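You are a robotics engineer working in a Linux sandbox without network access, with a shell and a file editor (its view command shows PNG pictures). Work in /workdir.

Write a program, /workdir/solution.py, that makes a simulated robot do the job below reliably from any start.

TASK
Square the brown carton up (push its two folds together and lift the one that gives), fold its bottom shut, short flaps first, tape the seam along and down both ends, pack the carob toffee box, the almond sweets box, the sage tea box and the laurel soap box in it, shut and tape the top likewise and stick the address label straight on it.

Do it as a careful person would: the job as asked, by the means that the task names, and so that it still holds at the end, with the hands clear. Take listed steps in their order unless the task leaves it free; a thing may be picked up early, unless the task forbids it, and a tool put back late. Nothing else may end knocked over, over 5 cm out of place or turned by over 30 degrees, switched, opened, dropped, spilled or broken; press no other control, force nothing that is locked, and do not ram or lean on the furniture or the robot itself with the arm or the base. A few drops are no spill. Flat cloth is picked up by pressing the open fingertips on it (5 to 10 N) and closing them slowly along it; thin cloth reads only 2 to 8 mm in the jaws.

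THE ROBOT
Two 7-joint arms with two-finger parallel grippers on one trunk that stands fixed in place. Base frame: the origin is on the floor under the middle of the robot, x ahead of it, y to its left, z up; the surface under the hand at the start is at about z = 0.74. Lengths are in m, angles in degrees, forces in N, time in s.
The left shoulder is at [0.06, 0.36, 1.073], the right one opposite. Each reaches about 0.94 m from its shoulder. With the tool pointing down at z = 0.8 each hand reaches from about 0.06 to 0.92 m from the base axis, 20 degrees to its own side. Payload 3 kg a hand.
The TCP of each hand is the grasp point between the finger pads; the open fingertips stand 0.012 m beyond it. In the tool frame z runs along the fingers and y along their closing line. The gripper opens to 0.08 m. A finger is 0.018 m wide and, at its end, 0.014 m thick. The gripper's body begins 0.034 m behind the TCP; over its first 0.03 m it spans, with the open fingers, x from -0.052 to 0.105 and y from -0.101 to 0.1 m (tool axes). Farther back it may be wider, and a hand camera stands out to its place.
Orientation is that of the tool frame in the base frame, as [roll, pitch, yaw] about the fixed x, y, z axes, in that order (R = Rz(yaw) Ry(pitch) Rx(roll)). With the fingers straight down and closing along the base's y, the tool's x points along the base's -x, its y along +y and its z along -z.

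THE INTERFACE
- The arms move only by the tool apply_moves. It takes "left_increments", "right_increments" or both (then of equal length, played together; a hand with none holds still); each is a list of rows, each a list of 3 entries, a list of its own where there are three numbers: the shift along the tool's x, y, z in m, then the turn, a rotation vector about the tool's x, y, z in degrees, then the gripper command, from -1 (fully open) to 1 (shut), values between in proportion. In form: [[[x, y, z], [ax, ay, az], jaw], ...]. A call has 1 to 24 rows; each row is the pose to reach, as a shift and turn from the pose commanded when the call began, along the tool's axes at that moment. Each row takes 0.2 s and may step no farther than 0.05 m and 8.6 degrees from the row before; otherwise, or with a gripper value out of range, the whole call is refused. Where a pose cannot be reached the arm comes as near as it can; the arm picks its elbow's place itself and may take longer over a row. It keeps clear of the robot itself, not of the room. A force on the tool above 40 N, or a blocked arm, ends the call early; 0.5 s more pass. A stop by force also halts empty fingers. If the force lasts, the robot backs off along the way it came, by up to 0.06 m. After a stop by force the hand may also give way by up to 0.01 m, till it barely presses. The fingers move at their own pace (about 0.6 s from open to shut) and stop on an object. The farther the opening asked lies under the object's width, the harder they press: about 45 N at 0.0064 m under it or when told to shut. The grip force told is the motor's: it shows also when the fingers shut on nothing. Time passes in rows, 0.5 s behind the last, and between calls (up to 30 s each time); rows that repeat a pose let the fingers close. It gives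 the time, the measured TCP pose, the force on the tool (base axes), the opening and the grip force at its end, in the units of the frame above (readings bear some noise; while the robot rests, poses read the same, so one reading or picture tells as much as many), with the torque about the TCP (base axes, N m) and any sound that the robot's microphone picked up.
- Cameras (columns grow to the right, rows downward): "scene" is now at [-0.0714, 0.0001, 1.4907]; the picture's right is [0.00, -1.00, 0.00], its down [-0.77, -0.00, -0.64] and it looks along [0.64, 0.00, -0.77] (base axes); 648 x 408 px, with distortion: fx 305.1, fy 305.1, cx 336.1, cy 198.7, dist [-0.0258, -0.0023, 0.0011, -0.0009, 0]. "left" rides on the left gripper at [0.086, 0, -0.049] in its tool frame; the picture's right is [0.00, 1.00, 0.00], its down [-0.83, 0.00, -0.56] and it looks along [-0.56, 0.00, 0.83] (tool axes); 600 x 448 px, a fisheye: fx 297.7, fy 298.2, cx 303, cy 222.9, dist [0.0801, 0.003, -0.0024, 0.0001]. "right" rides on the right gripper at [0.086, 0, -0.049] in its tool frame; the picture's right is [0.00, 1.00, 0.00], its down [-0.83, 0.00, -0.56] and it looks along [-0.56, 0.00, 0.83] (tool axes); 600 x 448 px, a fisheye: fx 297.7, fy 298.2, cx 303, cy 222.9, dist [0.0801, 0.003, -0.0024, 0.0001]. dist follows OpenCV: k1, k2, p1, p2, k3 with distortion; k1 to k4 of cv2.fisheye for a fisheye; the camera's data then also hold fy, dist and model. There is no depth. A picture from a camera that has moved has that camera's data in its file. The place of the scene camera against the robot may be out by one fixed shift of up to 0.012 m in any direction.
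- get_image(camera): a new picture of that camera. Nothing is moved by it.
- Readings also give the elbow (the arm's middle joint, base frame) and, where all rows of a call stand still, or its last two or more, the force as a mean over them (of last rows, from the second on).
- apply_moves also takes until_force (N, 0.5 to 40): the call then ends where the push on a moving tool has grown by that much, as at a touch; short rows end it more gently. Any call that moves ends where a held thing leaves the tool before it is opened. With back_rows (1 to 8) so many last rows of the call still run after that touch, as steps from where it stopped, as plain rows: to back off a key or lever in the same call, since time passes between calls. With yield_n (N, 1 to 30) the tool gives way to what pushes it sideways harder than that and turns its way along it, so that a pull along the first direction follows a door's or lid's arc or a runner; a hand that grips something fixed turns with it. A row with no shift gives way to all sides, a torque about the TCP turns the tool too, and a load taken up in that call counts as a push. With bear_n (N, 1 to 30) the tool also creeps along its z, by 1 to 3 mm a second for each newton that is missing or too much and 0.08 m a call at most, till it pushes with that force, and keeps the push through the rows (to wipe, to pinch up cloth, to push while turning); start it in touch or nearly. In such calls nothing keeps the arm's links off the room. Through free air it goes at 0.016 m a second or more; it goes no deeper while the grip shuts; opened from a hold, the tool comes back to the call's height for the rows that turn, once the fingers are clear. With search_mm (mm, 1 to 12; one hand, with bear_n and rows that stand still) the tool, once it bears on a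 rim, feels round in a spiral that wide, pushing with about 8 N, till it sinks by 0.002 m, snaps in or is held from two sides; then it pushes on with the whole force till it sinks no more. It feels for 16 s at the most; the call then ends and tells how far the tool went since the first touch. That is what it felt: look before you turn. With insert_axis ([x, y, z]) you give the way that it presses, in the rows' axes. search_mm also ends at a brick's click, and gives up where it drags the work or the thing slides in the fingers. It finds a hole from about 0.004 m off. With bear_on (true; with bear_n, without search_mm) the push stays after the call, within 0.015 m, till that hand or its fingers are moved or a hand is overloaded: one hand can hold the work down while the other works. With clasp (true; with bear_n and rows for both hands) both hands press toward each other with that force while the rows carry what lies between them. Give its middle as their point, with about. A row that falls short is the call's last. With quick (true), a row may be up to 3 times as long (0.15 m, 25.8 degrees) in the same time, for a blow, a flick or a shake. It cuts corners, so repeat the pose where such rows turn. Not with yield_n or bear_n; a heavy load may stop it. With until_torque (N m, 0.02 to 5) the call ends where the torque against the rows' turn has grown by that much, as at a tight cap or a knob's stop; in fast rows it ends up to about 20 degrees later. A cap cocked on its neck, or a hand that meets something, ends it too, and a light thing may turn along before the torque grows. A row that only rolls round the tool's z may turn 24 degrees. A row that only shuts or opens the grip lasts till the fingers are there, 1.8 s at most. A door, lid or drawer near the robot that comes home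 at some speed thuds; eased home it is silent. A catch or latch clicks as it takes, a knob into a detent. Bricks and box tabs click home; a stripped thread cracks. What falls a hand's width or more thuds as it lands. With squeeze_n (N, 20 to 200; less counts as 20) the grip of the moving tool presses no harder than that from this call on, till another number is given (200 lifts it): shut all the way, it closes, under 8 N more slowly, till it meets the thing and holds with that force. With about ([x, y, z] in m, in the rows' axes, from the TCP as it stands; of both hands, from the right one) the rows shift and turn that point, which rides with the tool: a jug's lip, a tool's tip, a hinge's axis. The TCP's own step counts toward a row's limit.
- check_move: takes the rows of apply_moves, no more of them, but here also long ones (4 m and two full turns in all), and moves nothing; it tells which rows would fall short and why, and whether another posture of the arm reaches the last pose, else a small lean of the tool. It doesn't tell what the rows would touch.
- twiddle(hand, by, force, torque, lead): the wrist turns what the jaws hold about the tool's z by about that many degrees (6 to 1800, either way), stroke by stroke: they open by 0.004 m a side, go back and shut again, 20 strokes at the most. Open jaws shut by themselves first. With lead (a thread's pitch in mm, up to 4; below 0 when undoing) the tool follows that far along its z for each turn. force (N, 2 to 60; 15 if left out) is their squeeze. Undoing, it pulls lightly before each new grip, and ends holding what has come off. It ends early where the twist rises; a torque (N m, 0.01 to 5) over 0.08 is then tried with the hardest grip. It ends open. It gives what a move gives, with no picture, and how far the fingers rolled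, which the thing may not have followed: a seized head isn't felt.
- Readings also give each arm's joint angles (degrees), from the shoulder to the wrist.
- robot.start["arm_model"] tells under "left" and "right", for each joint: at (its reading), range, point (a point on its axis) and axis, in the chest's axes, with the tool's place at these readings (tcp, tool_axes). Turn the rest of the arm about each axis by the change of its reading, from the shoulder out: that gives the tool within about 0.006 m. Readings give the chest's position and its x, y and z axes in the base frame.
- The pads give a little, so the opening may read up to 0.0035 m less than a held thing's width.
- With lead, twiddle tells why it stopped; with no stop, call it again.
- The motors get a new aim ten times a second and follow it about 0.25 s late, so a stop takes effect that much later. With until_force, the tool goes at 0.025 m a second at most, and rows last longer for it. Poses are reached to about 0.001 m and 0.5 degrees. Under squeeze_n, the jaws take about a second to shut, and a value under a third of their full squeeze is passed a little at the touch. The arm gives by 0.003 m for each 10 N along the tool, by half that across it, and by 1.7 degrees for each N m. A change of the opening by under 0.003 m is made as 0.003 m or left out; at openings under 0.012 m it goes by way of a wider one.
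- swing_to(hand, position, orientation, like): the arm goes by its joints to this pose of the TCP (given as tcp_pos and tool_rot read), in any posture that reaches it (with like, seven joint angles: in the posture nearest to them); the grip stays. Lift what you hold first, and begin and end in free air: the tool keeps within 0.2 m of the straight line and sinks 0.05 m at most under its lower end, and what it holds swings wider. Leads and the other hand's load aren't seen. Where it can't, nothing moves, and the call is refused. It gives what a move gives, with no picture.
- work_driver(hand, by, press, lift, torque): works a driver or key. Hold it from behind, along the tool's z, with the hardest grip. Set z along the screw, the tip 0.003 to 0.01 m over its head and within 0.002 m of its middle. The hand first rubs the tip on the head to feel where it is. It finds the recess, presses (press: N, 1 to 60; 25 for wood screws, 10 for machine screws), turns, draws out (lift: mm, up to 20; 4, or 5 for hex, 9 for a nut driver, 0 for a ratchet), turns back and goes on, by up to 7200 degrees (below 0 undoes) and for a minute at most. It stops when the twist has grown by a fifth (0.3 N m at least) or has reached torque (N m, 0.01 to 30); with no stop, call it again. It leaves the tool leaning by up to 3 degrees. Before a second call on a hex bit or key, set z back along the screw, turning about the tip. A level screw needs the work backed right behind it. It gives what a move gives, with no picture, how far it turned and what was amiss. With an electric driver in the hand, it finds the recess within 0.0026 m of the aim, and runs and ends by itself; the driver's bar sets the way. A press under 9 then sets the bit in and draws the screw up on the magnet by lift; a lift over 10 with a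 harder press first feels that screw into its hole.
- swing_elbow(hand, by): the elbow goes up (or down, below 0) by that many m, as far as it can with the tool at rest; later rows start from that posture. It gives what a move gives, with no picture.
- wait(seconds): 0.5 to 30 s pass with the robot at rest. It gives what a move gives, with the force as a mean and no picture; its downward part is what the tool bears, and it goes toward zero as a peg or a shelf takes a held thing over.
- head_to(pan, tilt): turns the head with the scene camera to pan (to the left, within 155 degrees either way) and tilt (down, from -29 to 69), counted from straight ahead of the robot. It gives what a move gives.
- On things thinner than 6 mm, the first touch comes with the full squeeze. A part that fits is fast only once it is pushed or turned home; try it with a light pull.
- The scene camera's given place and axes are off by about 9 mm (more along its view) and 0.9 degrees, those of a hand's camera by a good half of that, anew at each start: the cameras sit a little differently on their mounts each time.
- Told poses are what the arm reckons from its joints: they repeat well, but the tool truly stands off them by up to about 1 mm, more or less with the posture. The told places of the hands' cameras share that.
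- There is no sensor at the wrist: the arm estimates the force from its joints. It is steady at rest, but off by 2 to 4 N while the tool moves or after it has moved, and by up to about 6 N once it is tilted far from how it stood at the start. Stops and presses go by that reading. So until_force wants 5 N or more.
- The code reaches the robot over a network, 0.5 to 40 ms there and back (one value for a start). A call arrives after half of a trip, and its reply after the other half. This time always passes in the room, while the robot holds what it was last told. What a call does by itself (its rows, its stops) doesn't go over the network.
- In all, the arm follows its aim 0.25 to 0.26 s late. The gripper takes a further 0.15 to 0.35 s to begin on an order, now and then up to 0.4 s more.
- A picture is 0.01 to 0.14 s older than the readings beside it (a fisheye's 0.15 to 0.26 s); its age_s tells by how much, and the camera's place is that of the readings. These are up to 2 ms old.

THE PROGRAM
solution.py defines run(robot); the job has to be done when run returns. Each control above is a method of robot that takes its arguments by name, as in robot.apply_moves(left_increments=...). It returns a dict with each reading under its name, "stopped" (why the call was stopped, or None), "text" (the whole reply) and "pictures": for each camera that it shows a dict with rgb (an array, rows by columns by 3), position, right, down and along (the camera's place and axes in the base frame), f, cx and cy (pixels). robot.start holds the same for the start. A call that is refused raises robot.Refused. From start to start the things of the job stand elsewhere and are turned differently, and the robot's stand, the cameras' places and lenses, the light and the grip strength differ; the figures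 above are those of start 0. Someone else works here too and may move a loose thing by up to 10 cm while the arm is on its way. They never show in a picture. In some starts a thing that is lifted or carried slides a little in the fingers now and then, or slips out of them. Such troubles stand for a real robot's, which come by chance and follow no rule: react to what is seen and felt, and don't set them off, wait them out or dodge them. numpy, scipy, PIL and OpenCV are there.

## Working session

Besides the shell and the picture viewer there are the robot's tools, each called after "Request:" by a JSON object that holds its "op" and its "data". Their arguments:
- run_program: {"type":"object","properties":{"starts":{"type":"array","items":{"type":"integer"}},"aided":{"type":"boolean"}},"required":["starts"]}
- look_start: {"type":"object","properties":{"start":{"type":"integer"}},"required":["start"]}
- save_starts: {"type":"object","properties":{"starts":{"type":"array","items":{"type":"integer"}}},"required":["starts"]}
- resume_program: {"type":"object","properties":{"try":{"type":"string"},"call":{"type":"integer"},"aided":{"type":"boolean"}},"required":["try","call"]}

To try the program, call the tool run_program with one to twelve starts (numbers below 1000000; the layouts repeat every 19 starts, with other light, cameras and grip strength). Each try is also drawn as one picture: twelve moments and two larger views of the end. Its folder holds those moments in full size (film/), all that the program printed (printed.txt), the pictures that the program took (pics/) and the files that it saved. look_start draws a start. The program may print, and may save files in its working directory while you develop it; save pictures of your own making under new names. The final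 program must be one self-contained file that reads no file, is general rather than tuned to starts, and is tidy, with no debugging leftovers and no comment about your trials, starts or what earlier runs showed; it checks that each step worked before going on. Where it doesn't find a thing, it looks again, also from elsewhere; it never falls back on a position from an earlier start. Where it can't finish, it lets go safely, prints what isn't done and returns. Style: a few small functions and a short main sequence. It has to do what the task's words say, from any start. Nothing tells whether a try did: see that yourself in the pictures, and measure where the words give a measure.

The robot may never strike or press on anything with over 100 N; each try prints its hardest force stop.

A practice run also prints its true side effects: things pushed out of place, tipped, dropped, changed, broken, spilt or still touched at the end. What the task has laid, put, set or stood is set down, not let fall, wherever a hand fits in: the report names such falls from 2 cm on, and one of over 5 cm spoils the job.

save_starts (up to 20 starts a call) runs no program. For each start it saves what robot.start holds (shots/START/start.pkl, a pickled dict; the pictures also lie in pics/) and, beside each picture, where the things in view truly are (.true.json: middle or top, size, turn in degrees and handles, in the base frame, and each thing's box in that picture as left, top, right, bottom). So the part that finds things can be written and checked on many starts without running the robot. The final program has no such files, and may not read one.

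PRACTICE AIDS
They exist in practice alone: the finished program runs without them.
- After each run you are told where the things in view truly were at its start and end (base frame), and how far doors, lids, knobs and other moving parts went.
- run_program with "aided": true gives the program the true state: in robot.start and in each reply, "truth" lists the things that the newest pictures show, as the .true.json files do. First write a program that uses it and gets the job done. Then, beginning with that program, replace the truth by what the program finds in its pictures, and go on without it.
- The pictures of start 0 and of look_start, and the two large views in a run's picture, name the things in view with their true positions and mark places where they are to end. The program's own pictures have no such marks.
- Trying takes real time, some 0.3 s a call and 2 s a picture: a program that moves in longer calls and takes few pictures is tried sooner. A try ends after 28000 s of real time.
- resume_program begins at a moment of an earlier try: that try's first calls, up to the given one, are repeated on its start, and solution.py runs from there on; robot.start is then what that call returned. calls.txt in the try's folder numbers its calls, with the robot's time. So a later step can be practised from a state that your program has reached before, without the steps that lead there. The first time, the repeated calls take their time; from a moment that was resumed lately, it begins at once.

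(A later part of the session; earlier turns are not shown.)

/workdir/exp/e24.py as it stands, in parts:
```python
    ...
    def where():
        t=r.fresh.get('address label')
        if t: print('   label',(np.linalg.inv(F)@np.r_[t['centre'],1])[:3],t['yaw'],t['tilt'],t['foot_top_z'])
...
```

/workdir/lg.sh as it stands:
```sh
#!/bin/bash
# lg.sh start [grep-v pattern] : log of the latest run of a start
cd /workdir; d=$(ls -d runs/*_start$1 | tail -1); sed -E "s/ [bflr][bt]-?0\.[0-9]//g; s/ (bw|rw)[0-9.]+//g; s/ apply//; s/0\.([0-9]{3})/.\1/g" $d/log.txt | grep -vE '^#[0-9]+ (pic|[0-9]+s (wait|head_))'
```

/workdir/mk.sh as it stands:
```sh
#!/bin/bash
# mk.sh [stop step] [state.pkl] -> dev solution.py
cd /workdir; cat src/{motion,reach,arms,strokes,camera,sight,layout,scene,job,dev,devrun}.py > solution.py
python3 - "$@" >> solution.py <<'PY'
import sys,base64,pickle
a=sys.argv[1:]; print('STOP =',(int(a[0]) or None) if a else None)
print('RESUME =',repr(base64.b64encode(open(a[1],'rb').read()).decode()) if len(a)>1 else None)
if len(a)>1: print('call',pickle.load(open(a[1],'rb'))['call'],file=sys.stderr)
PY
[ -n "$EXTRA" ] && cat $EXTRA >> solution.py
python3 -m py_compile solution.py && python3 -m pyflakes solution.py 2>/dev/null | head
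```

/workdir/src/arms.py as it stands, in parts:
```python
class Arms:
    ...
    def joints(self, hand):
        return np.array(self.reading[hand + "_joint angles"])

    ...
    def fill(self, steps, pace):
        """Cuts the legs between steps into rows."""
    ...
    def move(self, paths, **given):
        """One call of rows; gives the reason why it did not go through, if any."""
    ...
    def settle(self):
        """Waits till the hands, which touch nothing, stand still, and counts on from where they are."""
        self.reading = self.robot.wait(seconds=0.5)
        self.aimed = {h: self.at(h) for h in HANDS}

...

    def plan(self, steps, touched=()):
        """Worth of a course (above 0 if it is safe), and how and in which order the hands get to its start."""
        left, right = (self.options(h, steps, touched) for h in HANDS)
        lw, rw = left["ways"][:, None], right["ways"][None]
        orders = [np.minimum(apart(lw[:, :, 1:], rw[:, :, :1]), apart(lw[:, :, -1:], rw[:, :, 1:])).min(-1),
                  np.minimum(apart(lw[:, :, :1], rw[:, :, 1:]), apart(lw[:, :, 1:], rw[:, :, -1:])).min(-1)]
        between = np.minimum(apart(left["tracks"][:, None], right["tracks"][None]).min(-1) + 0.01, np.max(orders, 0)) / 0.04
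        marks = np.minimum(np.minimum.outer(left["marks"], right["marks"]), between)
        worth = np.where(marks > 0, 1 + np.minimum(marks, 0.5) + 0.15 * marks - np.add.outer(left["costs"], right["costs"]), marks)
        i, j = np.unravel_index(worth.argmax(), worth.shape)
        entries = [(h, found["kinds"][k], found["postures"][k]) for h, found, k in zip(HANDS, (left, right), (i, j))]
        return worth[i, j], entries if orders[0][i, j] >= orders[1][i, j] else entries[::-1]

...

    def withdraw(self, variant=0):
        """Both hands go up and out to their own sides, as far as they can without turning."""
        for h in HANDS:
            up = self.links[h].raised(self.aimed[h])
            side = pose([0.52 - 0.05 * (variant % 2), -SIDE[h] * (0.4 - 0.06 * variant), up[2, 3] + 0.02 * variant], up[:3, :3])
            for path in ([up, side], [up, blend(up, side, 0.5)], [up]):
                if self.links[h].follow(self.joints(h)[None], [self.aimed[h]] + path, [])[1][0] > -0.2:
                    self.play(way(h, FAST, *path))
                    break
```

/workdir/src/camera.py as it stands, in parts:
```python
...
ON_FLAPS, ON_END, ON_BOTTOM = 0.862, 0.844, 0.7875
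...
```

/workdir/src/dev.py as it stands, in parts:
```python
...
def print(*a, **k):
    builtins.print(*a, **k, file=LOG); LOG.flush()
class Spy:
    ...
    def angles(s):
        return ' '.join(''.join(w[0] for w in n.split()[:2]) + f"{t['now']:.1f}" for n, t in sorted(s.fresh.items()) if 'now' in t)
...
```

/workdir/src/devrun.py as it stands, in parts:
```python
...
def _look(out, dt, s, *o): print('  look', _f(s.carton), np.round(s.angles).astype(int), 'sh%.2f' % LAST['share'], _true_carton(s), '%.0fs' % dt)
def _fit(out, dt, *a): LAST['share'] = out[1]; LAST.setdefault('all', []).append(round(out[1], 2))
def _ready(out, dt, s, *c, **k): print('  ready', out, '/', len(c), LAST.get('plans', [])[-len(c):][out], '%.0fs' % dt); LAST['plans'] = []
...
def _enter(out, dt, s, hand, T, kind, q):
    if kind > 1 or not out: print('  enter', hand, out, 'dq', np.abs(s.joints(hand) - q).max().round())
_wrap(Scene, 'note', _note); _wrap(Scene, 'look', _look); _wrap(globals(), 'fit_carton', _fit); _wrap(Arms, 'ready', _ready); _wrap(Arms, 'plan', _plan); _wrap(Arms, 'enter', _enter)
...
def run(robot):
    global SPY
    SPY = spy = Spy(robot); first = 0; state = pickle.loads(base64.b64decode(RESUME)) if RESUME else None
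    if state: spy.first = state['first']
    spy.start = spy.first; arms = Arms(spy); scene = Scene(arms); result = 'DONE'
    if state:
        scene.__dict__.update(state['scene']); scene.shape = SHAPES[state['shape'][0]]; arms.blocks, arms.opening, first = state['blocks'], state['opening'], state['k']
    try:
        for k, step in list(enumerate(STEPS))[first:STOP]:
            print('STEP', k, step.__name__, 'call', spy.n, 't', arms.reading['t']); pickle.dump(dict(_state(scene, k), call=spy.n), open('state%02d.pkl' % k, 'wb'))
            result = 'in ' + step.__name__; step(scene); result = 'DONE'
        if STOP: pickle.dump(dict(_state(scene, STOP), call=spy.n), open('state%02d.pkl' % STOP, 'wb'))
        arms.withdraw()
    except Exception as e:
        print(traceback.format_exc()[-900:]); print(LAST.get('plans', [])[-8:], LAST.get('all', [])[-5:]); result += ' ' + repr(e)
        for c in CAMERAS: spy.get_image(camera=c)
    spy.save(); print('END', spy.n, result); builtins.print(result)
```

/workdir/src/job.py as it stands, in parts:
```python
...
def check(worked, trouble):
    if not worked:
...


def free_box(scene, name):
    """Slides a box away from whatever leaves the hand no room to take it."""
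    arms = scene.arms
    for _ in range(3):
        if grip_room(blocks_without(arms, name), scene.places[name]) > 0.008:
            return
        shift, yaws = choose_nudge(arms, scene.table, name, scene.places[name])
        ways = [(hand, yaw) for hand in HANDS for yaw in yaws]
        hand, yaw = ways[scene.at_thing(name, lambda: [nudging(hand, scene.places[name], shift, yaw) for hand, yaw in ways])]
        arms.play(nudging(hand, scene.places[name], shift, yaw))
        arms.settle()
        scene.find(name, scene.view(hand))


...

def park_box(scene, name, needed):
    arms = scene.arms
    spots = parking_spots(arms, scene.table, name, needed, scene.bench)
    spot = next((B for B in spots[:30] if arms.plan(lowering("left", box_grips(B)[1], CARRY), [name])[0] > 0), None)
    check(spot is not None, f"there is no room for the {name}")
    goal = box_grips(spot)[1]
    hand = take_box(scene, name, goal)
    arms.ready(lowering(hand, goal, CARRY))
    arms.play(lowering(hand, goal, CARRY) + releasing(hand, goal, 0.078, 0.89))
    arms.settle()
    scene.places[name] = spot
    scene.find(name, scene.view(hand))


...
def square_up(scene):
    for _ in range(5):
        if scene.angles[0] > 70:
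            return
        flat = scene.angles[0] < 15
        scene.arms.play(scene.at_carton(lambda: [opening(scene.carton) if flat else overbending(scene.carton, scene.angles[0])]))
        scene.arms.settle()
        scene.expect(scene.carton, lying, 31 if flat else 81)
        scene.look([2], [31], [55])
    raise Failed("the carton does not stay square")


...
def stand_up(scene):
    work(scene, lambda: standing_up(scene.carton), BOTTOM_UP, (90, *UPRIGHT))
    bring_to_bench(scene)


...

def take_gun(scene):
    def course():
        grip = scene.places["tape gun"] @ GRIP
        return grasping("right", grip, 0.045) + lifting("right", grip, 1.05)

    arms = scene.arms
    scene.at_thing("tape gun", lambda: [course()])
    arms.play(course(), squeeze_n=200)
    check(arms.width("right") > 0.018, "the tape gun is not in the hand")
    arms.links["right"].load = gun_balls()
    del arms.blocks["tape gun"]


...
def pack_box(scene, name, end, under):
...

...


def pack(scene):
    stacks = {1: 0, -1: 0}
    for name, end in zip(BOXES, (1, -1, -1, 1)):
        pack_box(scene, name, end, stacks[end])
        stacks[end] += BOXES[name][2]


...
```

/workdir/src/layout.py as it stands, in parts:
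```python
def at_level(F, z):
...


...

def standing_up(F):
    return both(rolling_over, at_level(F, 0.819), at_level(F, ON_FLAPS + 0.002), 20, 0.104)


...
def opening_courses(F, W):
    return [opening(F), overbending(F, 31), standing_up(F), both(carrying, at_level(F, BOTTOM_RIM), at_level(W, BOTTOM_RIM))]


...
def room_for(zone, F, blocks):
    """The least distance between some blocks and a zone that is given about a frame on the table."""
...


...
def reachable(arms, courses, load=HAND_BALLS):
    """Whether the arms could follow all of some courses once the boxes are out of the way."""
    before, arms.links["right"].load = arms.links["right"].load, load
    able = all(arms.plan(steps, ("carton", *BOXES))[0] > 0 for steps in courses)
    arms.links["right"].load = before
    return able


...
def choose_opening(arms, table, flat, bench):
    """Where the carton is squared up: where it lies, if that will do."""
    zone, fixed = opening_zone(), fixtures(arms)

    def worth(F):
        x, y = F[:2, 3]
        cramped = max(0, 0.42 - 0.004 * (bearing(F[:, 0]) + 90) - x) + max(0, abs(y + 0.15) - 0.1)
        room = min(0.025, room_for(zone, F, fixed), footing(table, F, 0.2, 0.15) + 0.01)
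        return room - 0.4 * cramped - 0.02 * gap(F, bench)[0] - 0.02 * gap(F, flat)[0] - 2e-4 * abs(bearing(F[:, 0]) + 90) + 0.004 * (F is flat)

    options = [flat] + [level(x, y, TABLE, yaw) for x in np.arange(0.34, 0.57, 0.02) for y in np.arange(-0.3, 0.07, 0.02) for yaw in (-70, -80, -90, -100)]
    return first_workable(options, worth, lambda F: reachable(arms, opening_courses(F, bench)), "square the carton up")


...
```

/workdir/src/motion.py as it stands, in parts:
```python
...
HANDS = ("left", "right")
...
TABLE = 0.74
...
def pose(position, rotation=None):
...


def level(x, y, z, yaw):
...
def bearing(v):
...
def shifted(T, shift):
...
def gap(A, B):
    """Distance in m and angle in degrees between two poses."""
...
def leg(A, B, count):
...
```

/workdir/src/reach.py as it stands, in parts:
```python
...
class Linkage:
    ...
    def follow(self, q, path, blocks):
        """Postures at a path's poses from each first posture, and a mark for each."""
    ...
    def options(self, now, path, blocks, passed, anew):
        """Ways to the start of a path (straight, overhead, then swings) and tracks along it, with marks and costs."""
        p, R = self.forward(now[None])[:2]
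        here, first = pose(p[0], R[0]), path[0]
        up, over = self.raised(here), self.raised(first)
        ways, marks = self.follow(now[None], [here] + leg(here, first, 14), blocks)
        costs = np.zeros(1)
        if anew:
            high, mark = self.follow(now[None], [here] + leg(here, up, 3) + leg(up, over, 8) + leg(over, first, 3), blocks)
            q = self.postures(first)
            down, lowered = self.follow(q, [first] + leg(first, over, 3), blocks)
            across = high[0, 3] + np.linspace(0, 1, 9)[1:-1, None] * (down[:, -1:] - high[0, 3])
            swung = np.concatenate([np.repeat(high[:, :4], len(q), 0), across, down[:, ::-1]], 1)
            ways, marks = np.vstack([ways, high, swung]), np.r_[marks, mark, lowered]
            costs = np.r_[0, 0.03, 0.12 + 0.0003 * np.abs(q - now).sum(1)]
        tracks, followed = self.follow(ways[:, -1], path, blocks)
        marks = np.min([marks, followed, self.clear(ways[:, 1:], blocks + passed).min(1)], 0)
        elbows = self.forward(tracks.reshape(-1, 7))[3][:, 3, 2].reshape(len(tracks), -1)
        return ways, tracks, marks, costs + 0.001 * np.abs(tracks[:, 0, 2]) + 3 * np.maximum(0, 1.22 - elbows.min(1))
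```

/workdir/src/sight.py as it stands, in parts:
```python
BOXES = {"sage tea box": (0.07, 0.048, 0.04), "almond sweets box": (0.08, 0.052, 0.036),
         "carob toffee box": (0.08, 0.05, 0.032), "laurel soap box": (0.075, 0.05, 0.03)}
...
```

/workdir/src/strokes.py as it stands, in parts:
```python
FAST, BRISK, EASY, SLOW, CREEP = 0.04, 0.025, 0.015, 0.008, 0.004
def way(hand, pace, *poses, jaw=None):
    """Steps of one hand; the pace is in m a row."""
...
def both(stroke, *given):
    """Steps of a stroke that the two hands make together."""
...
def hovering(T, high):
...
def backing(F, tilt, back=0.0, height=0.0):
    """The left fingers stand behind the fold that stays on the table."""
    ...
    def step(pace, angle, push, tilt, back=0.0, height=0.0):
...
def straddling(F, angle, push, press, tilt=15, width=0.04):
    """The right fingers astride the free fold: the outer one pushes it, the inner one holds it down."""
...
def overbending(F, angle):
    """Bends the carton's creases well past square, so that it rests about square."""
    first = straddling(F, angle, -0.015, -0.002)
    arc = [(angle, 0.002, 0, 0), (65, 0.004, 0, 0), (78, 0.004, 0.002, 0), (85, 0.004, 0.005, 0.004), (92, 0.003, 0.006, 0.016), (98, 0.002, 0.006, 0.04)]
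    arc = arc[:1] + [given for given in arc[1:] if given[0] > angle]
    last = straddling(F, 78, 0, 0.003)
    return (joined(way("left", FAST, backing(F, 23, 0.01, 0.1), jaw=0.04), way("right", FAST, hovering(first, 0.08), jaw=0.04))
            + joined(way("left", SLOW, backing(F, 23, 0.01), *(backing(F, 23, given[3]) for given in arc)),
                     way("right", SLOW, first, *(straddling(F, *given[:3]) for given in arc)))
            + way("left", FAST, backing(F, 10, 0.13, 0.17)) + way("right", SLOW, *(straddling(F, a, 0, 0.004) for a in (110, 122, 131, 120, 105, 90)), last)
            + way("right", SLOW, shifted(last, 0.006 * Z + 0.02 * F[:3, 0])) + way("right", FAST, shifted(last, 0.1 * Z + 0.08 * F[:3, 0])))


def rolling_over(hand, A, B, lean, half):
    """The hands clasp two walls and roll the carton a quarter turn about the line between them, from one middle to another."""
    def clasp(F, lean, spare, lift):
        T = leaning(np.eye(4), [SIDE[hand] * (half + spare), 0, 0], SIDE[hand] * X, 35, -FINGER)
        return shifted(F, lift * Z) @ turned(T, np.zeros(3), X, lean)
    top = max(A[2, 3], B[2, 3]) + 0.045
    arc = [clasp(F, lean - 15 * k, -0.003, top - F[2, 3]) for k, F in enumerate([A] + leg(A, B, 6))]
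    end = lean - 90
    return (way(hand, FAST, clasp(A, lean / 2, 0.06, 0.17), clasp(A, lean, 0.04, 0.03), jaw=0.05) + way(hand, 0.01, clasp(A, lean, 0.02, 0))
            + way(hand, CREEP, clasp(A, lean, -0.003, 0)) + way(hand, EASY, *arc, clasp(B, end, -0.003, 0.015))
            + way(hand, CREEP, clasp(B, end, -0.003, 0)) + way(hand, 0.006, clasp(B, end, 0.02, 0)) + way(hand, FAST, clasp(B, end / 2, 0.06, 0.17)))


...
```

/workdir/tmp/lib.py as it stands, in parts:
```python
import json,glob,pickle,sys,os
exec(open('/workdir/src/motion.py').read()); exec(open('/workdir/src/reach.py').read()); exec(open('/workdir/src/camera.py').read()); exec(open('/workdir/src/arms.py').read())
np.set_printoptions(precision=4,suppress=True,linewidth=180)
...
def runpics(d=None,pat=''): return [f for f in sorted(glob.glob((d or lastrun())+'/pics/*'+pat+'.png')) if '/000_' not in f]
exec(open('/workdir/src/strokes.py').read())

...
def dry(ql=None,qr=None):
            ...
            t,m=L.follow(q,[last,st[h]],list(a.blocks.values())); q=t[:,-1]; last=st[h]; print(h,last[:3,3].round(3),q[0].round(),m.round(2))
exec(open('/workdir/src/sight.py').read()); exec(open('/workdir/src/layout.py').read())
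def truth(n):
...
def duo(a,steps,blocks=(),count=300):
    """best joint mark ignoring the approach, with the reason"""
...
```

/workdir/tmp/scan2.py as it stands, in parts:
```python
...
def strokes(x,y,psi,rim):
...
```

```bash
cd /workdir && ./lg.sh 10 | sed -n '/STEP 1/,$p' | grep -vE '^(#|  ready)' | cut -c1-170 | grep -vE '^    |File|\^\^'; ./lg.sh 10 | sed -n '/STEP 2/,$p' | grep '^#' | tail -26 | cut -c1-150;  ./lg.sh 2 | sed -n '/STEP 1/,$p' | grep -vE '^    |File|\^\^'| cut -c1-170
```

```text
STEP 1 lay_out call 48 t 66.7
  choose_bench (.480,-.200,-145) 15s
  choose_opening (.420,-.140,-90) 8s
  route (.415,-.184,-20) (.418,-.154,-67) (.420,-.140,-90) 3s
  note sage t (.380,.028,123) err[-1 -0] -0.5
  note sage t (.459,.280,180) err[-1 -0] -0.2
  note almond (.392,.173,178) err[-1 0] -0.4
  note almond (.580,.279,-180) err[-1 -0] -0.6
  note carob  (.500,.068,169) err[-2 -0] -0.3
  note carob  (.480,.400,180) err[-1 -0] -0.1
  look (.415,-.182,-20) [2] sh0.97 err[1 -0] yaw0.5 tilt0  0s
  look (.418,-.156,-67) [2] sh0.97 err[0 1] yaw-0.3 tilt0  0s
  look (.418,-.156,-67) [2] sh0.97 err[1 1] yaw-0.5 tilt0  0s
  look (.421,-.141,-91) [2] sh0.98 err[-0 2] yaw0.6 tilt0  0s
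STEP 2 square_up call 137 t 223.9
  enter right True dq 49.0
  look (.421,-.141,-90) [2] sh0.86 err[0 2] yaw0.3 tilt0  0s
  look (.415,-.139,-90) [28] sh0.65 err[1 7] yaw0.2 tilt0 lw24 1s
  enter right True dq 40.0
  enter left True dq 37.0
  look (.420,-.139,-91) [24] sh0.97 err[1 2] yaw0.6 tilt0 lw24 0s
  look (.422,-.145,-91) [70] sh0.95 err[-1 2] yaw0.6 tilt0 lw69 1s
STEP 3 stand_up call 177 t 300.9
  look (.422,-.143,-91) [69] sh0.86 err[1 2] yaw0.5 tilt0 lw69 0s
  WITHDRAW [] [np.float64(0.35), np.float64(0.44), np.float64(0.21)]
  WITHDRAW [] [np.float64(0.29), np.float64(0.4), np.float64(0.34)]
Traceback (most recent call last):
<run_path>.Failed: the carton does not look as it should

[] [np.float64(0.42), np.float64(0.31), np.float64(0.29), np.float64(0.4), np.float64(0.34)]
END 204 in stand_up Failed('the carton does not look as it should')
#157 263s R[.421 -.389 1.137] F[0.0 -1.5 -1.2] w41 lw23.8
#158 266s swing R[.415 -.371 1.137] F[-0.6 -1.2 -0.9] w41 lw23.8
#159 268s R[.413 -.371 .907] F[0.5 -0.8 0.3] w41 lw23.8
#160 270s L[.421 -.025 1.137] F[-1.4 0.5 -0.4] w40 lw23.8
#161 274s swing L[.416 -.014 1.137] F[-1.3 2.4 1.2] w40 lw23.8
#162 277s L[.414 -.014 .855] F[-1.0 0.9 -0.1] w40 lw23.8
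#167 279s L[.422 -.014 .855] F[-1.4 0.0 -2.2] w40 R[.418 -.375 .897] F[0.0 -1.4 0.0] w41 lw23.8
#168 284s L[.423 -.020 .756] F[-1.0 10.6 4.1] w40 R[.420 -.319 .863] F[-0.8 -14.7 10.6] w42 lw47.0
#169 289s L[.422 .016 .755] F[0.2 -0.1 0.2] w40 R[.421 -.204 .902] F[0.4 -0.4 10.8] w42 lw99.3
#170 291s L[.423 .102 .924] F[0.1 -1.2 0.3] w40 lw99.3
#171 297s R[.420 -.219 .902] F[-0.3 -0.9 7.5] w41 lw97.1
#172 299s R[.419 -.275 .903] F[-0.4 -0.4 0.6] w41 lw71.6
#173 300s R[.418 -.335 .998] F[0.4 -1.4 1.3] w41 lw69.1
#178 306s R[.420 -.324 .993] F[-0.7 -2.2 0.4] w41 lw69.1
#179 307s L[.423 .033 .993] F[0.1 1.0 -0.7] w40 lw69.1
#184 311s L[.421 .016 .855] F[-0.9 -0.2 -0.7] w50 R[.419 -.301 .854] F[-1.0 -2.7 0.0] w50 lw42.3
#185 312s L[.420 -.004 .824] F[0.4 0.0 0.5] w50 R[.419 -.281 .824] F[-0.6 -2.1 1.4] w50 lw27.7
#186 315s L[.421 -.027 .823] F[-0.7 1.6 0.5] w50 R[.420 -.257 .824] F[-1.5 -1.5 0.1] w50 lw22.1
#187 320s L[.427 -.026 .881] F[4.6 -1.0 -2.4] w50 R[.425 -.258 .881] F[0.3 -0.4 -0.5] w50 lw29.7
#188 322s L[.427 -.026 .866] F[3.9 -0.7 0.5] w50 R[.425 -.258 .866] F[0.4 -1.1 0.2] w50 lw22.9
#189 323s L[.428 -.004 .866] F[3.5 -0.7 -1.2] w50 R[.426 -.281 .866] F[-0.6 -0.3 0.2] w50 lw28.6
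#190 325s L[.428 .037 1.038] F[2.6 -1.4 -2.7] w50 R[.424 -.321 1.038] F[-0.8 -0.7 -0.2] w50 lw36.5
#195 332s L[.519 .399 1.138] F[2.7 -0.3 -1.1] w50 lw36.5
#196 334s R[.520 -.401 1.137] F[-1.5 -0.7 -1.0] w50
#200 337s L[.519 .399 1.138] F[1.3 -2.1 -1.7] w50
#201 338s R[.519 -.400 1.137] F[-1.2 -0.1 -0.6] w50
STEP 1 lay_out call 48 t 66.5
  choose_bench (.460,-.200,-141) 16s
  choose_opening (.380,-.140,-70) 11s
  route (.402,-.179,-91) (.380,-.140,-70) 1s
#49 100s L[.366 .107 .869] F[0.6 3.2 0.7] w80 lw2.0
  ready 0 / 4 1.59 l0r0 1s
  note almond (.368,.109,166) err[-0 1] -0.3
#52 102s L[.368 .109 .866] F[-1.4 1.7 1.9] w80 lw2.0
#53 103s L[.368 .110 .826] F[-0.2 2.8 1.6] w80 lw2.0
#54 105s L[.368 .110 .777] F[-2.1 1.2 3.0] w80 lw2.0
#55 107s L[.368 .110 .777] F[-1.9 1.0 2.9] w51 lw2.0
#56 108s L[.367 .109 .817] F[-2.1 2.4 -0.5] w44 lw2.0 stopped in row 5 (left hand): the held thing left the tool; the commanded pose is now the measured one
Traceback (most recent call last):
<run_path>.Failed: a move was stopped (stopped in row 5 (left hand): the held thing left the tool; the commanded pose is now the measured one)

[] [np.float64(0.6), np.float64(0.69), np.float64(0.67), np.float64(0.81)]
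END 59 in lay_out Failed('a move was stopped (stopped in row 5 (left hand): the held thing left the tool; the commanded pose is now the measured one)')
```

```bash
cd /workdir && python3 - <<'EOF'
import re
def sub(f,a,b):
    s=open(f).read(); assert a in s,(f,a); open(f,'w').write(s.replace(a,b))
sub('src/reach.py','''            high, mark = self.follow(now[None], [here] + leg(here, up, 3) + leg(up, over, 8) + leg(over, first, 3), blocks)
''','''            rise, risen = self.follow(now[None], [here] + leg(here, up, 3), blocks)
            high, mark = self.follow(rise[:, -1], [up] + leg(up, over, 8) + leg(over, first, 3), blocks)
''')
sub('src/reach.py','''            across = high[0, 3] + np.linspace(0, 1, 9)[1:-1, None] * (down[:, -1:] - high[0, 3])
            swung = np.concatenate([np.repeat(high[:, :4], len(q), 0), across, down[:, ::-1]], 1)
            ways, marks = np.vstack([ways, high, swung]), np.r_[marks, mark, lowered]
''','''            across = rise[0, -1] + np.linspace(0, 1, 9)[1:-1, None] * (down[:, -1:] - rise[0, -1])
            swung = np.concatenate([np.repeat(rise, len(q), 0), across, down[:, ::-1]], 1)
            ways, marks = np.vstack([ways, np.hstack([rise, high[:, 1:]]), swung]), np.r_[marks, np.minimum(np.r_[mark, lowered], risen)]
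''')
sub('src/strokes.py','''way("left", FAST, backing(F, 10, 0.13, 0.17)) + way("right", SLOW, *(straddling(F, a, 0, 0.004) for a in (110, 122, 131, 120, 105, 90)), last)
            + way("right", SLOW, shifted(last, 0.006 * Z + 0.02 * F[:3, 0])) + way("right", FAST, shifted(last, 0.1 * Z + 0.08 * F[:3, 0])))''',
'''way("left", FAST, backing(F, 0, 0.11, 0.2)) + way("right", SLOW, *(straddling(F, a, 0, 0.004) for a in (110, 122, 132)))
            + way("right", 0.007, *(straddling(F, a, 0, 0.003) for a in (120, 105, 90)), last, last @ pose(-0.02 * Z)) + way("right", FAST, last @ pose(-0.12 * Z)))''')
sub('src/strokes.py','last = straddling(F, 78, 0, 0.003)','last = straddling(F, 79, 0, 0.001)')
sub('src/strokes.py','clasp(A, lean, 0.04, 0.03), jaw=0.05) + way(hand, 0.01, clasp(A, lean, 0.02, 0))','clasp(A, lean, 0.045, 0.03), jaw=0.05) + way(hand, 0.01, clasp(A, lean, 0.025, 0))')
sub('src/layout.py','''def standing_up(F):
    return both(rolling_over, at_level(F, 0.819), at_level(F, ON_FLAPS + 0.002), 20, 0.104)''','''def standing_up(F, square=80):
    middle = F @ pose(0.075 * np.cos(np.radians(square)) * X)
    return both(rolling_over, at_level(middle, 0.819), at_level(F, ON_FLAPS + 0.002), 20, 0.104)''')
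sub('src/job.py','standing_up(scene.carton)','standing_up(scene.carton, scene.angles[0])')
sub('src/job.py','scene.angles[0] > 70','scene.angles[0] > 63')
sub('src/job.py','31 if flat else 81','24 if flat else 76')
sub('src/job.py','[2], [31], [55]','[2], [24], [50]')
sub('src/layout.py','overbending(F, 31)','overbending(F, 24)')
sub('src/devrun.py',"np.abs(s.joints(hand) - q).max().round())","(s.joints(hand) - q).round().astype(int), q.round().astype(int))")
sub('src/devrun.py',"print(traceback.format_exc()[-900:])","print(*['%s:%d' % (f.name, f.lineno) for f in traceback.extract_tb(e.__traceback__) if f.name != 'new'])")
sub('src/devrun.py',"append(round(out[1], 2))","append(round(float(out[1]), 2))")
sub('src/job.py','''def free_box(''','''def insist(step, scene, *given):
    """Makes a step, and makes it again after a mishap."""
    for tries_left in (2, 1, 0):
        try:
            return step(scene, *given)
        except Failed as trouble:
            check(tries_left, str(trouble))
            print(f"{trouble}; trying again")
            scene.arms.back_off()


def free_box(''')
sub('src/job.py',"park_box(scene, name, needed)\n\n\ndef lay","insist(park_box, scene, name, needed)\n\n\ndef lay")
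sub('src/job.py',"        pack_box(scene, name, end, stacks[end])","        insist(pack_box, scene, name, end, stacks[end])")
sub('src/job.py',"    take_gun(scene)\n    scene.at","    insist(take_gun, scene)\n    scene.at")
sub('src/arms.py','''    def withdraw(''','''    def back_off(self):
        """Hands that are low down go straight up."""
        for h in HANDS:
            if self.aimed[h][2, 3] < 0.95:
                self.move(self.fill(way(h, EASY, hovering(self.aimed[h], 0.08)), EASY))
        self.settle()

    def withdraw(''')
EOF
cat > tmp/scanO.py <<'EOF'
exec(open('tmp/lib.py').read())
a=dry()
for yaw in map(int,sys.argv[1:]):
  print('yaw',yaw)
  for x in (.34,.38,.42,.46,.52):
    row=[]
    for y in (-.3,-.22,-.14,-.06):
        F=level(x,y,TABLE,yaw); worst=(9,'')
        for nm,st in zip(('op','ob','su','ca'),opening_courses(F,level(.47,min(-.1,max(y-.04,-.26)),TABLE,-143))):
            m,w=duo(a,st,count=150)
            if m<worst[0]: worst=(m,nm+':'+w)
            if m<-.3: break
        row.append('%5.2f %-15s'%worst)
    print(x,*row,flush=True)
EOF
(OMP_NUM_THREADS=1 python3 tmp/scanO.py -70 -80 > tmp/s1.txt &  OMP_NUM_THREADS=1 python3 tmp/scanO.py -90 -100 > tmp/s2.txt; wait); cat tmp/s1.txt tmp/s2.txt
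```

```text
yaw -70
0.34 -0.03 su:l:j2@13      -1.82 su:l:miss@13    -0.07 su:l:j2@13      -9.00 su:l:miss@2    
0.38  0.62 su:l:room@2     -2.96 su:l:miss@13     0.05 su:l:j2@13      -1.45 ob:l:miss@3    
0.42  0.66 su:l:j6@3       -0.01 su:l:j6@3       -0.02 su:l:j2@13      -0.06 ob:l:room@9    
0.46  0.72 su:l:j6@3       -0.88 su:l:room@2     -0.06 su:l:j2@13       0.69 su:l:j5@3      
0.52  0.98 su:l:miss@4      0.98 su:l:miss@2      0.61 su:l:miss@2      0.48 su:l:miss@2    
yaw -80
0.34  0.16 su:l:j6@3       -1.44 su:l:miss@13     0.04 su:r:j4@5       -0.45 ob:l:miss@9    
0.38  0.30 su:l:j6@3       -1.17 su:l:miss@13     0.51 su:r:j4@5        0.06 ob:l:miss@9    
0.42  0.86 su:l:room@3      0.56 su:l:miss@6      0.38 su:l:j5@4        0.48 su:l:miss@6    
0.46  0.97 su:l:miss@6      0.93 su:l:miss@2      0.75 su:l:miss@2      0.79 su:l:miss@2    
0.52  0.99 su:r:miss@15     0.99 su:l:miss@2      0.97 su:l:miss@6      0.95 su:l:miss@2    
yaw -90
0.34  0.18 ob:r:j4@13      -1.13 op:r:room@14    -1.83 op:r:miss@11    -9.00 su:r:miss@2    
0.38  0.55 ob:r:j4@14       0.19 su:r:j4@5        0.07 su:r:j4@5       -0.04 op:r:j7@17     
0.42  0.95 su:r:j4@5        0.66 su:r:j4@5        0.55 su:r:j4@5        0.15 op:r:j7@7      
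0.46  0.99 su:l:miss@6      0.99 su:l:miss@6      0.96 su:l:miss@2      0.40 op:r:j7@14     
0.52  0.98 su:l:miss@15     0.99 su:l:miss@15     0.99 su:l:miss@2      0.98 su:l:miss@6    
yaw -100
0.34 -9.00 su:r:miss@5     -4.76 op:r:miss@13    -9.00 op:r:miss@17    -9.00 op:r:miss@17   
0.38  0.10 op:r:miss@2     -0.71 op:r:room@14    -2.04 op:r:room@14    -9.00 su:r:miss@12   
0.42  0.51 su:r:j4@5        0.19 su:r:j4@5       -0.18 op:r:miss@2      0.13 su:r:j4@2      
0.46  0.93 su:r:j4@5        0.65 su:r:j4@5        0.19 op:r:room@17     0.45 op:r:j7@17     
0.52 -9.00 su:l:miss@13     0.96 su:l:miss@15     0.99 op:r:miss@17     0.70 op:r:room@17   
```

```bash
cd /workdir && cat > tmp/ed.py <<'EOF'
def sub(f,a,b):
    f='/workdir/src/'+f+'.py'; s=open(f).read(); assert a in s,(f,a); open(f,'w').write(s.replace(a,b))
def between(f,a,b,new):
    f='/workdir/src/'+f+'.py'; s=open(f).read(); i=s.index(a); j=s.index(b,i) if b else len(s); open(f,'w').write(s[:i]+new+s[j:])
EOF
python3 - <<'EOF'
exec(open('/workdir/tmp/ed.py').read())
sub('arms','def plan(self, steps, touched=()):','def plan(self, steps, touched=(), margin=0):')
sub('arms','marks = np.minimum(np.minimum.outer(left["marks"], right["marks"]), between)','marks = np.minimum(np.minimum.outer(left["marks"], right["marks"]), between) - margin')
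sub('arms','np.where(marks > 0, 1 + np.minimum','np.where(marks > 0, 3 + np.minimum')
sub('layout','arms.plan(steps, ("carton", *BOXES))[0] > 0','arms.plan(steps, ("carton", *BOXES), 0.1)[0] > 0')
sub('layout','''        cramped = max(0, 0.42 - 0.004 * (bearing(F[:, 0]) + 90) - x) + max(0, abs(y + 0.15) - 0.1)
''','''        cramped = 0.1 * max(0, 0.46 - x) + 0.3 * max(0, 0.41 - x) + 0.2 * max(0, y + 0.1) + 3e-4 * abs(bearing(F[:, 0]) + 85)
''')
sub('layout','room - 0.4 * cramped - 0.02 * gap(F, bench)[0] - 0.02 * gap(F, flat)[0] - 2e-4 * abs(bearing(F[:, 0]) + 90) + 0.004','room - cramped - 0.02 * gap(F, bench)[0] - 0.02 * gap(F, flat)[0] + 0.004')
sub('layout','for x in np.arange(0.34, 0.57, 0.02) for y in np.arange(-0.3, 0.07, 0.02) for yaw in (-70, -80, -90, -100)','for x in np.arange(0.36, 0.57, 0.02) for y in np.arange(-0.34, 0, 0.015) for yaw in (-78, -85, -92)')
EOF
(OMP_NUM_THREADS=1 python3 tmp/lay2.py 0 1 2 3 4 5 6 7 8 9 > tmp/s1.txt &  OMP_NUM_THREADS=1 python3 tmp/lay2.py 10 11 12 13 14 15 16 17 18 > tmp/s2.txt; wait); cat tmp/s1.txt tmp/s2.txt | sed -E 's/\|.* ([0-9]+s)$/\1/'; ./mk.sh 7
```

```text
0 [1]O (0.46,-0.25,-85) 29 [1]R 1 80 80 10s
1 [1]O (0.46,-0.22,-85) 28 [1]R 2 9 9 12s
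2 [1]O (0.36,-0.16,-78) 26 [1]R 1 54 54 9s
3 [1]O (0.36,-0.14,-78) 30 [1]R 1 52 52 10s
4 [2]O (0.36,-0.10,-78) 31 [1]R 1 53 53 11s
5 [1]O (0.42,-0.13,-78) 24 [1]R 1 18 18 10s
6 [1]O (0.52,-0.23,-85) 41 [1]R 1 32 32 10s
7 [1]O (0.46,-0.14,-78) 30 [1]R 2 91 50 12s
8 [1]O (0.42,-0.14,-78) 29 [1]R 1 61 42 11s
9 [1]O (0.40,-0.02,-85) 29 [1]R 2 0 0 13s
10 [1]O (0.44,-0.11,-78) 29 [1]R 1 87 37 11s
11 [1]O (0.40,-0.11,-78) 23 [1]R 2 56 37 11s
12 [1]O (0.48,-0.17,-85) 31 [1]R 1 4 4 10s
13 [1]O (0.46,-0.16,-85) 34 [1]R 1 61 61 10s
14 [1]O (0.40,-0.25,-92) 18 [1]R 1 64 17 9s
15 [2]O (0.40,-0.25,-85) 19 [1]R 1 53 40 13s
16 [1]O (0.46,-0.10,-85) 34 [1]R 3 3 3 13s
17 [6]O (0.36,-0.26,-85) 27 [1]R 2 33 29 34s
18 [1]O (0.48,-0.16,-85) 37 [1]R 2 -5 -5 13s
```

```bash
cd /workdir && python3 - <<'EOF'
exec(open('/workdir/tmp/ed.py').read())
sub('layout','room = min(0.025, room_for(zone, F, fixed)','room = min(0.018, room_for(zone, F, fixed)')
EOF
./mk.sh
```

```text
(no output)
```

Request:
{"op": "run_program", "data": {"starts": [13,2,7], "aided": true}}

```text
start 13: the program ran to its end; ended at 483 s after 289 calls; force stops 0; side effects: none; picture: runs/055_start13/film.png
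truly, at the start (base frame, m): brown carton middle [0.445, -0.181, 0.742], turned -68.0 degrees; carob toffee box middle [0.333, 0.019, 0.756], turned -92.0 degrees; brown carton inside top [0.408, -0.196, 0.818], turned -68.0 degrees; almond sweets box middle [0.386, 0.112, 0.758], turned -11.0 degrees; sage tea box middle [0.476, 0.089, 0.76], turned -80.0 degrees; laurel soap box middle [0.479, 0.218, 0.755], turned 46.0 degrees; address label middle [0.599, 0.181, 0.815], turned -89.0 degrees; brown carton back top flap middle [0.579, -0.288, 0.751], turned to 0.0 degrees (shut 90.0, open 0.0); label feeder middle [0.625, 0.182, 0.777], turned -89.0 degrees; brown carton back wall middle [0.501, -0.32, 0.751], turned to 178.0 degrees (shut 90.0, open 0.0); brown carton front top flap middle [0.523, -0.149, 0.742], turned to 0.0 degrees (shut 90.0, open 0.0); brown carton left top flap middle [0.51, -0.128, 0.748], turned to 0.0 degrees (shut 90.0, open 0.0); brown carton left wall middle [0.436, -0.158, 0.748], turned to 2.0 degrees (shut 90.0, open 0.0); brown carton back bottom flap middle [0.424, -0.351, 0.751], turned to 0.0 degrees (shut 90.0, open 0.0); brown carton front bottom flap middle [0.367, -0.212, 0.742], turned to 0.0 degrees (shut 90.0, open 0.0); brown carton left bottom flap middle [0.361, -0.188, 0.748], turned to 0.0 degrees (shut 90.0, open 0.0)
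truly, at the end (base frame, m): brown carton middle [0.441, -0.089, 0.861], turned -141.0 degrees; carob toffee box middle [0.458, 0.34, 0.756], turned 1.0 degrees; brown carton inside top [0.489, -0.149, 0.901], turned -141.0 degrees; almond sweets box middle [0.358, 0.141, 0.758], turned 0.0 degrees; sage tea box middle [0.578, 0.38, 0.76], turned 0.0 degrees; laurel soap box middle [0.479, 0.218, 0.755], turned 46.0 degrees; address label middle [0.599, 0.181, 0.815], turned -89.0 degrees; red tape gun middle [0.553, -0.543, 0.769], turned 2.0 degrees; brown carton back wall middle [0.533, -0.213, 0.861], turned to 92.5 degrees (shut 90.0, open 0.0); brown carton right wall middle [0.408, -0.215, 0.861], turned to 87.5 degrees (shut 90.0, open 0.0); brown carton back top flap middle [0.533, -0.212, 0.778], turned to 0.8 degrees (shut 90.0, open 0.0); brown carton right bottom flap middle [0.438, -0.192, 0.903], turned to 89.7 degrees (shut 90.0, open 0.0); brown carton back bottom flap middle [0.509, -0.183, 0.907], turned to 90.0 degrees (shut 90.0, open 0.0); brown carton right top flap middle [0.408, -0.215, 0.782], turned to -0.0 degrees (shut 90.0, open 0.0); brown carton front bottom flap middle [0.465, -0.119, 0.907], turned to 90.0 degrees (shut 90.0, open 0.0)
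truly, parts that move: brown carton back top flap turns from 90 (shut) to 0 (open) degrees: 0 at the start, 0 to 6.9 on the way, 0.8 at the end; brown carton back wall turns from 90 (shut) to 0 (open) degrees: 178 at the start, 45.9 to 178 on the way, 92.5 at the end; brown carton front top flap turns from 90 (shut) to 0 (open) degrees: 0 at the start, -1.4 to 2.7 on the way, 1.8 at the end; brown carton left top flap turns from 90 (shut) to 0 (open) degrees: 0 at the start, 0 to 0 on the way, 0 at the end; brown carton left wall turns from 90 (shut) to 0 (open) degrees: 2 at the start, 2 to 134.1 on the way, 87.5 at the end; brown carton back bottom flap turns from 90 (shut) to 0 (open) degrees: 0 at the start, -44.5 to 90.3 on the way, 90 at the end; brown carton front bottom flap turns from 90 (shut) to 0 (open) degrees: 0 at the start, -45 to 90.3 on the way, 90 at the end; brown carton left bottom flap turns from 90 (shut) to 0 (open) degrees: 0 at the start, -0.4 to 104.3 on the way, 89.7 at the end
in turn_over Failed('the arms find no way to their next place')

start 2: the program ran to its end; ended at 276 s after 161 calls; force stops 0; side effects: pp sage is still touched; picture: runs/055_start2/film.png
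truly, at the start (base frame, m): brown carton middle [0.405, -0.175, 0.742], turned -90.0 degrees; carob toffee box middle [0.333, -0.025, 0.756], turned -179.0 degrees; brown carton inside top [0.365, -0.175, 0.818], turned -90.0 degrees; almond sweets box middle [0.368, 0.108, 0.758], turned 166.0 degrees; sage tea box middle [0.503, -0.034, 0.76], turned -175.0 degrees; laurel soap box middle [0.39, 0.211, 0.755], turned 57.0 degrees; address label middle [0.535, 0.08, 0.815], turned -90.0 degrees; brown carton back top flap middle [0.489, -0.325, 0.751], turned to 0.0 degrees (shut 90.0, open 0.0); brown carton back wall middle [0.405, -0.325, 0.751], turned to 178.0 degrees (shut 90.0, open 0.0); red tape gun middle [0.444, -0.556, 0.769], turned 10.0 degrees; label feeder middle [0.561, 0.08, 0.777], turned -90.0 degrees; brown carton back bottom flap middle [0.321, -0.325, 0.751], turned to 0.0 degrees (shut 90.0, open 0.0); brown carton front top flap middle [0.489, -0.175, 0.742], turned to 0.0 degrees (shut 90.0, open 0.0); brown carton left top flap middle [0.485, -0.15, 0.748], turned to 0.0 degrees (shut 90.0, open 0.0); brown carton left wall middle [0.405, -0.15, 0.748], turned to 2.0 degrees (shut 90.0, open 0.0); leaflet middle [0.809, -0.25, 0.873], turned -90.0 degrees
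truly, at the end (base frame, m): brown carton middle [0.405, -0.175, 0.742], turned -90.0 degrees; carob toffee box middle [0.64, 0.28, 0.756], turned 180.0 degrees; brown carton inside top [0.365, -0.175, 0.818], turned -90.0 degrees; almond sweets box middle [0.501, 0.28, 0.758], turned -180.0 degrees; sage tea box middle [0.468, -0.221, 1.231], turned 180.0 degrees; laurel soap box middle [0.39, 0.211, 0.755], turned 57.0 degrees; address label middle [0.535, 0.08, 0.815], turned -90.0 degrees
truly, parts that move: brown carton back top flap turns from 90 (shut) to 0 (open) degrees: 0 at the start, 0 to 0 on the way, 0 at the end; brown carton back wall turns from 90 (shut) to 0 (open) degrees: 178 at the start, 178 to 178 on the way, 178 at the end; brown carton back bottom flap turns from 90 (shut) to 0 (open) degrees: 0 at the start, 0 to 0 on the way, 0 at the end; brown carton front top flap turns from 90 (shut) to 0 (open) degrees: 0 at the start, 0 to 0 on the way, 0 at the end; brown carton left top flap turns from 90 (shut) to 0 (open) degrees: 0 at the start, 0 to 0 on the way, 0 at the end; brown carton left wall turns from 90 (shut) to 0 (open) degrees: 2 at the start, 2 to 2 on the way, 2 at the end; brown carton front bottom flap turns from 90 (shut) to 0 (open) degrees: 0 at the start, 0 to 0 on the way, 0 at the end; brown carton left bottom flap turns from 90 (shut) to 0 (open) degrees: 0 at the start, 0 to 0 on the way, 0 at the end
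in lay_out Failed('the arms find no way to their next place')

start 7: the program ran to its end; ended at 343 s after 213 calls; force stops 1, the hardest at 54 N; side effects: pp carton back bottom is still touched; pp carton right bottom is still touched; pp carton left bottom is still touched; picture: runs/055_start7/film.png
truly, at the start (base frame, m): brown carton middle [0.586, -0.197, 0.742], turned 177.0 degrees; carob toffee box middle [0.38, 0.117, 0.756], turned -91.0 degrees; brown carton inside top [0.588, -0.158, 0.818], turned 177.0 degrees; almond sweets box middle [0.371, 0.218, 0.758], turned -93.0 degrees; sage tea box middle [0.556, 0.21, 0.76], turned 173.0 degrees; laurel soap box middle [0.469, 0.004, 0.755], turned -49.0 degrees; address label middle [0.635, 0.08, 0.815], turned -90.0 degrees; brown carton front top flap middle [0.582, -0.281, 0.742], turned to 0.0 degrees (shut 90.0, open 0.0); brown carton back top flap middle [0.432, -0.273, 0.751], turned to 0.0 degrees (shut 90.0, open 0.0); brown carton left top flap middle [0.607, -0.278, 0.748], turned to 0.0 degrees (shut 90.0, open 0.0); brown carton left wall middle [0.611, -0.199, 0.748], turned to 2.0 degrees (shut 90.0, open 0.0); brown carton back wall middle [0.436, -0.189, 0.751], turned to 178.0 degrees (shut 90.0, open 0.0); brown carton right wall middle [0.411, -0.188, 0.744], turned to 2.0 degrees (shut 90.0, open 0.0); label feeder middle [0.661, 0.08, 0.777], turned -90.0 degrees; brown carton left bottom flap middle [0.615, -0.119, 0.748], turned to 0.0 degrees (shut 90.0, open 0.0); brown carton front bottom flap middle [0.591, -0.114, 0.742], turned to 0.0 degrees (shut 90.0, open 0.0)
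truly, at the end (base frame, m): brown carton middle [0.447, -0.066, 0.861], turned -95.0 degrees; carob toffee box middle [0.48, 0.32, 0.756], turned 0.0 degrees; brown carton inside top [0.523, -0.073, 0.901], turned -95.0 degrees; almond sweets box middle [0.371, 0.218, 0.758], turned -93.0 degrees; sage tea box middle [0.556, 0.21, 0.76], turned 173.0 degrees; laurel soap box middle [0.599, 0.318, 0.755], turned 0.0 degrees; address label middle [0.635, 0.08, 0.815], turned -90.0 degrees; brown carton right bottom flap middle [0.469, -0.235, 0.941], turned to 2.4 degrees (shut 90.0, open 0.0); brown carton back bottom flap middle [0.542, -0.207, 0.928], turned to -57.3 degrees (shut 90.0, open 0.0); brown carton left bottom flap middle [0.481, -0.038, 0.94], turned to 13.9 degrees (shut 90.0, open 0.0); brown carton right wall middle [0.468, -0.236, 0.861], turned to 28.1 degrees (shut 90.0, open 0.0); brown carton back wall middle [0.51, -0.204, 0.861], turned to 151.9 degrees (shut 90.0, open 0.0); brown carton front bottom flap middle [0.42, -0.064, 0.934], turned to -44.4 degrees (shut 90.0, open 0.0); brown carton left wall middle [0.489, -0.035, 0.861], turned to 28.1 degrees (shut 90.0, open 0.0); brown carton right top flap middle [0.467, -0.236, 0.782], turned to -1.2 degrees (shut 90.0, open 0.0); brown carton back top flap middle [0.509, -0.204, 0.778], turned to 0.8 degrees (shut 90.0, open 0.0)
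truly, parts that move: brown carton front top flap turns from 90 (shut) to 0 (open) degrees: 0 at the start, -0.7 to 0.6 on the way, 0.6 at the end; brown carton back top flap turns from 90 (shut) to 0 (open) degrees: 0 at the start, 0 to 1 on the way, 0.8 at the end; brown carton left top flap turns from 90 (shut) to 0 (open) degrees: 0 at the start, 0 to 0 on the way, 0 at the end; brown carton left wall turns from 90 (shut) to 0 (open) degrees: 2 at the start, 2 to 133.7 on the way, 28.1 at the end; brown carton back wall turns from 90 (shut) to 0 (open) degrees: 178 at the start, 46.3 to 178 on the way, 151.9 at the end; brown carton right wall turns from 90 (shut) to 0 (open) degrees: 2 at the start, 2 to 133.7 on the way, 28.1 at the end; brown carton left bottom flap turns from 90 (shut) to 0 (open) degrees: 0 at the start, -0.1 to 13.9 on the way, 13.9 at the end; brown carton front bottom flap turns from 90 (shut) to 0 (open) degrees: 0 at the start, -44.9 to 0.2 on the way, -44.4 at the end
in fold_flaps Failed('a move was stopped (stopped in row 14 (right hand): the force on the tool passed its limit at 54 N (the readings are from after the stop); the commanded pose is now the measured one)')
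```

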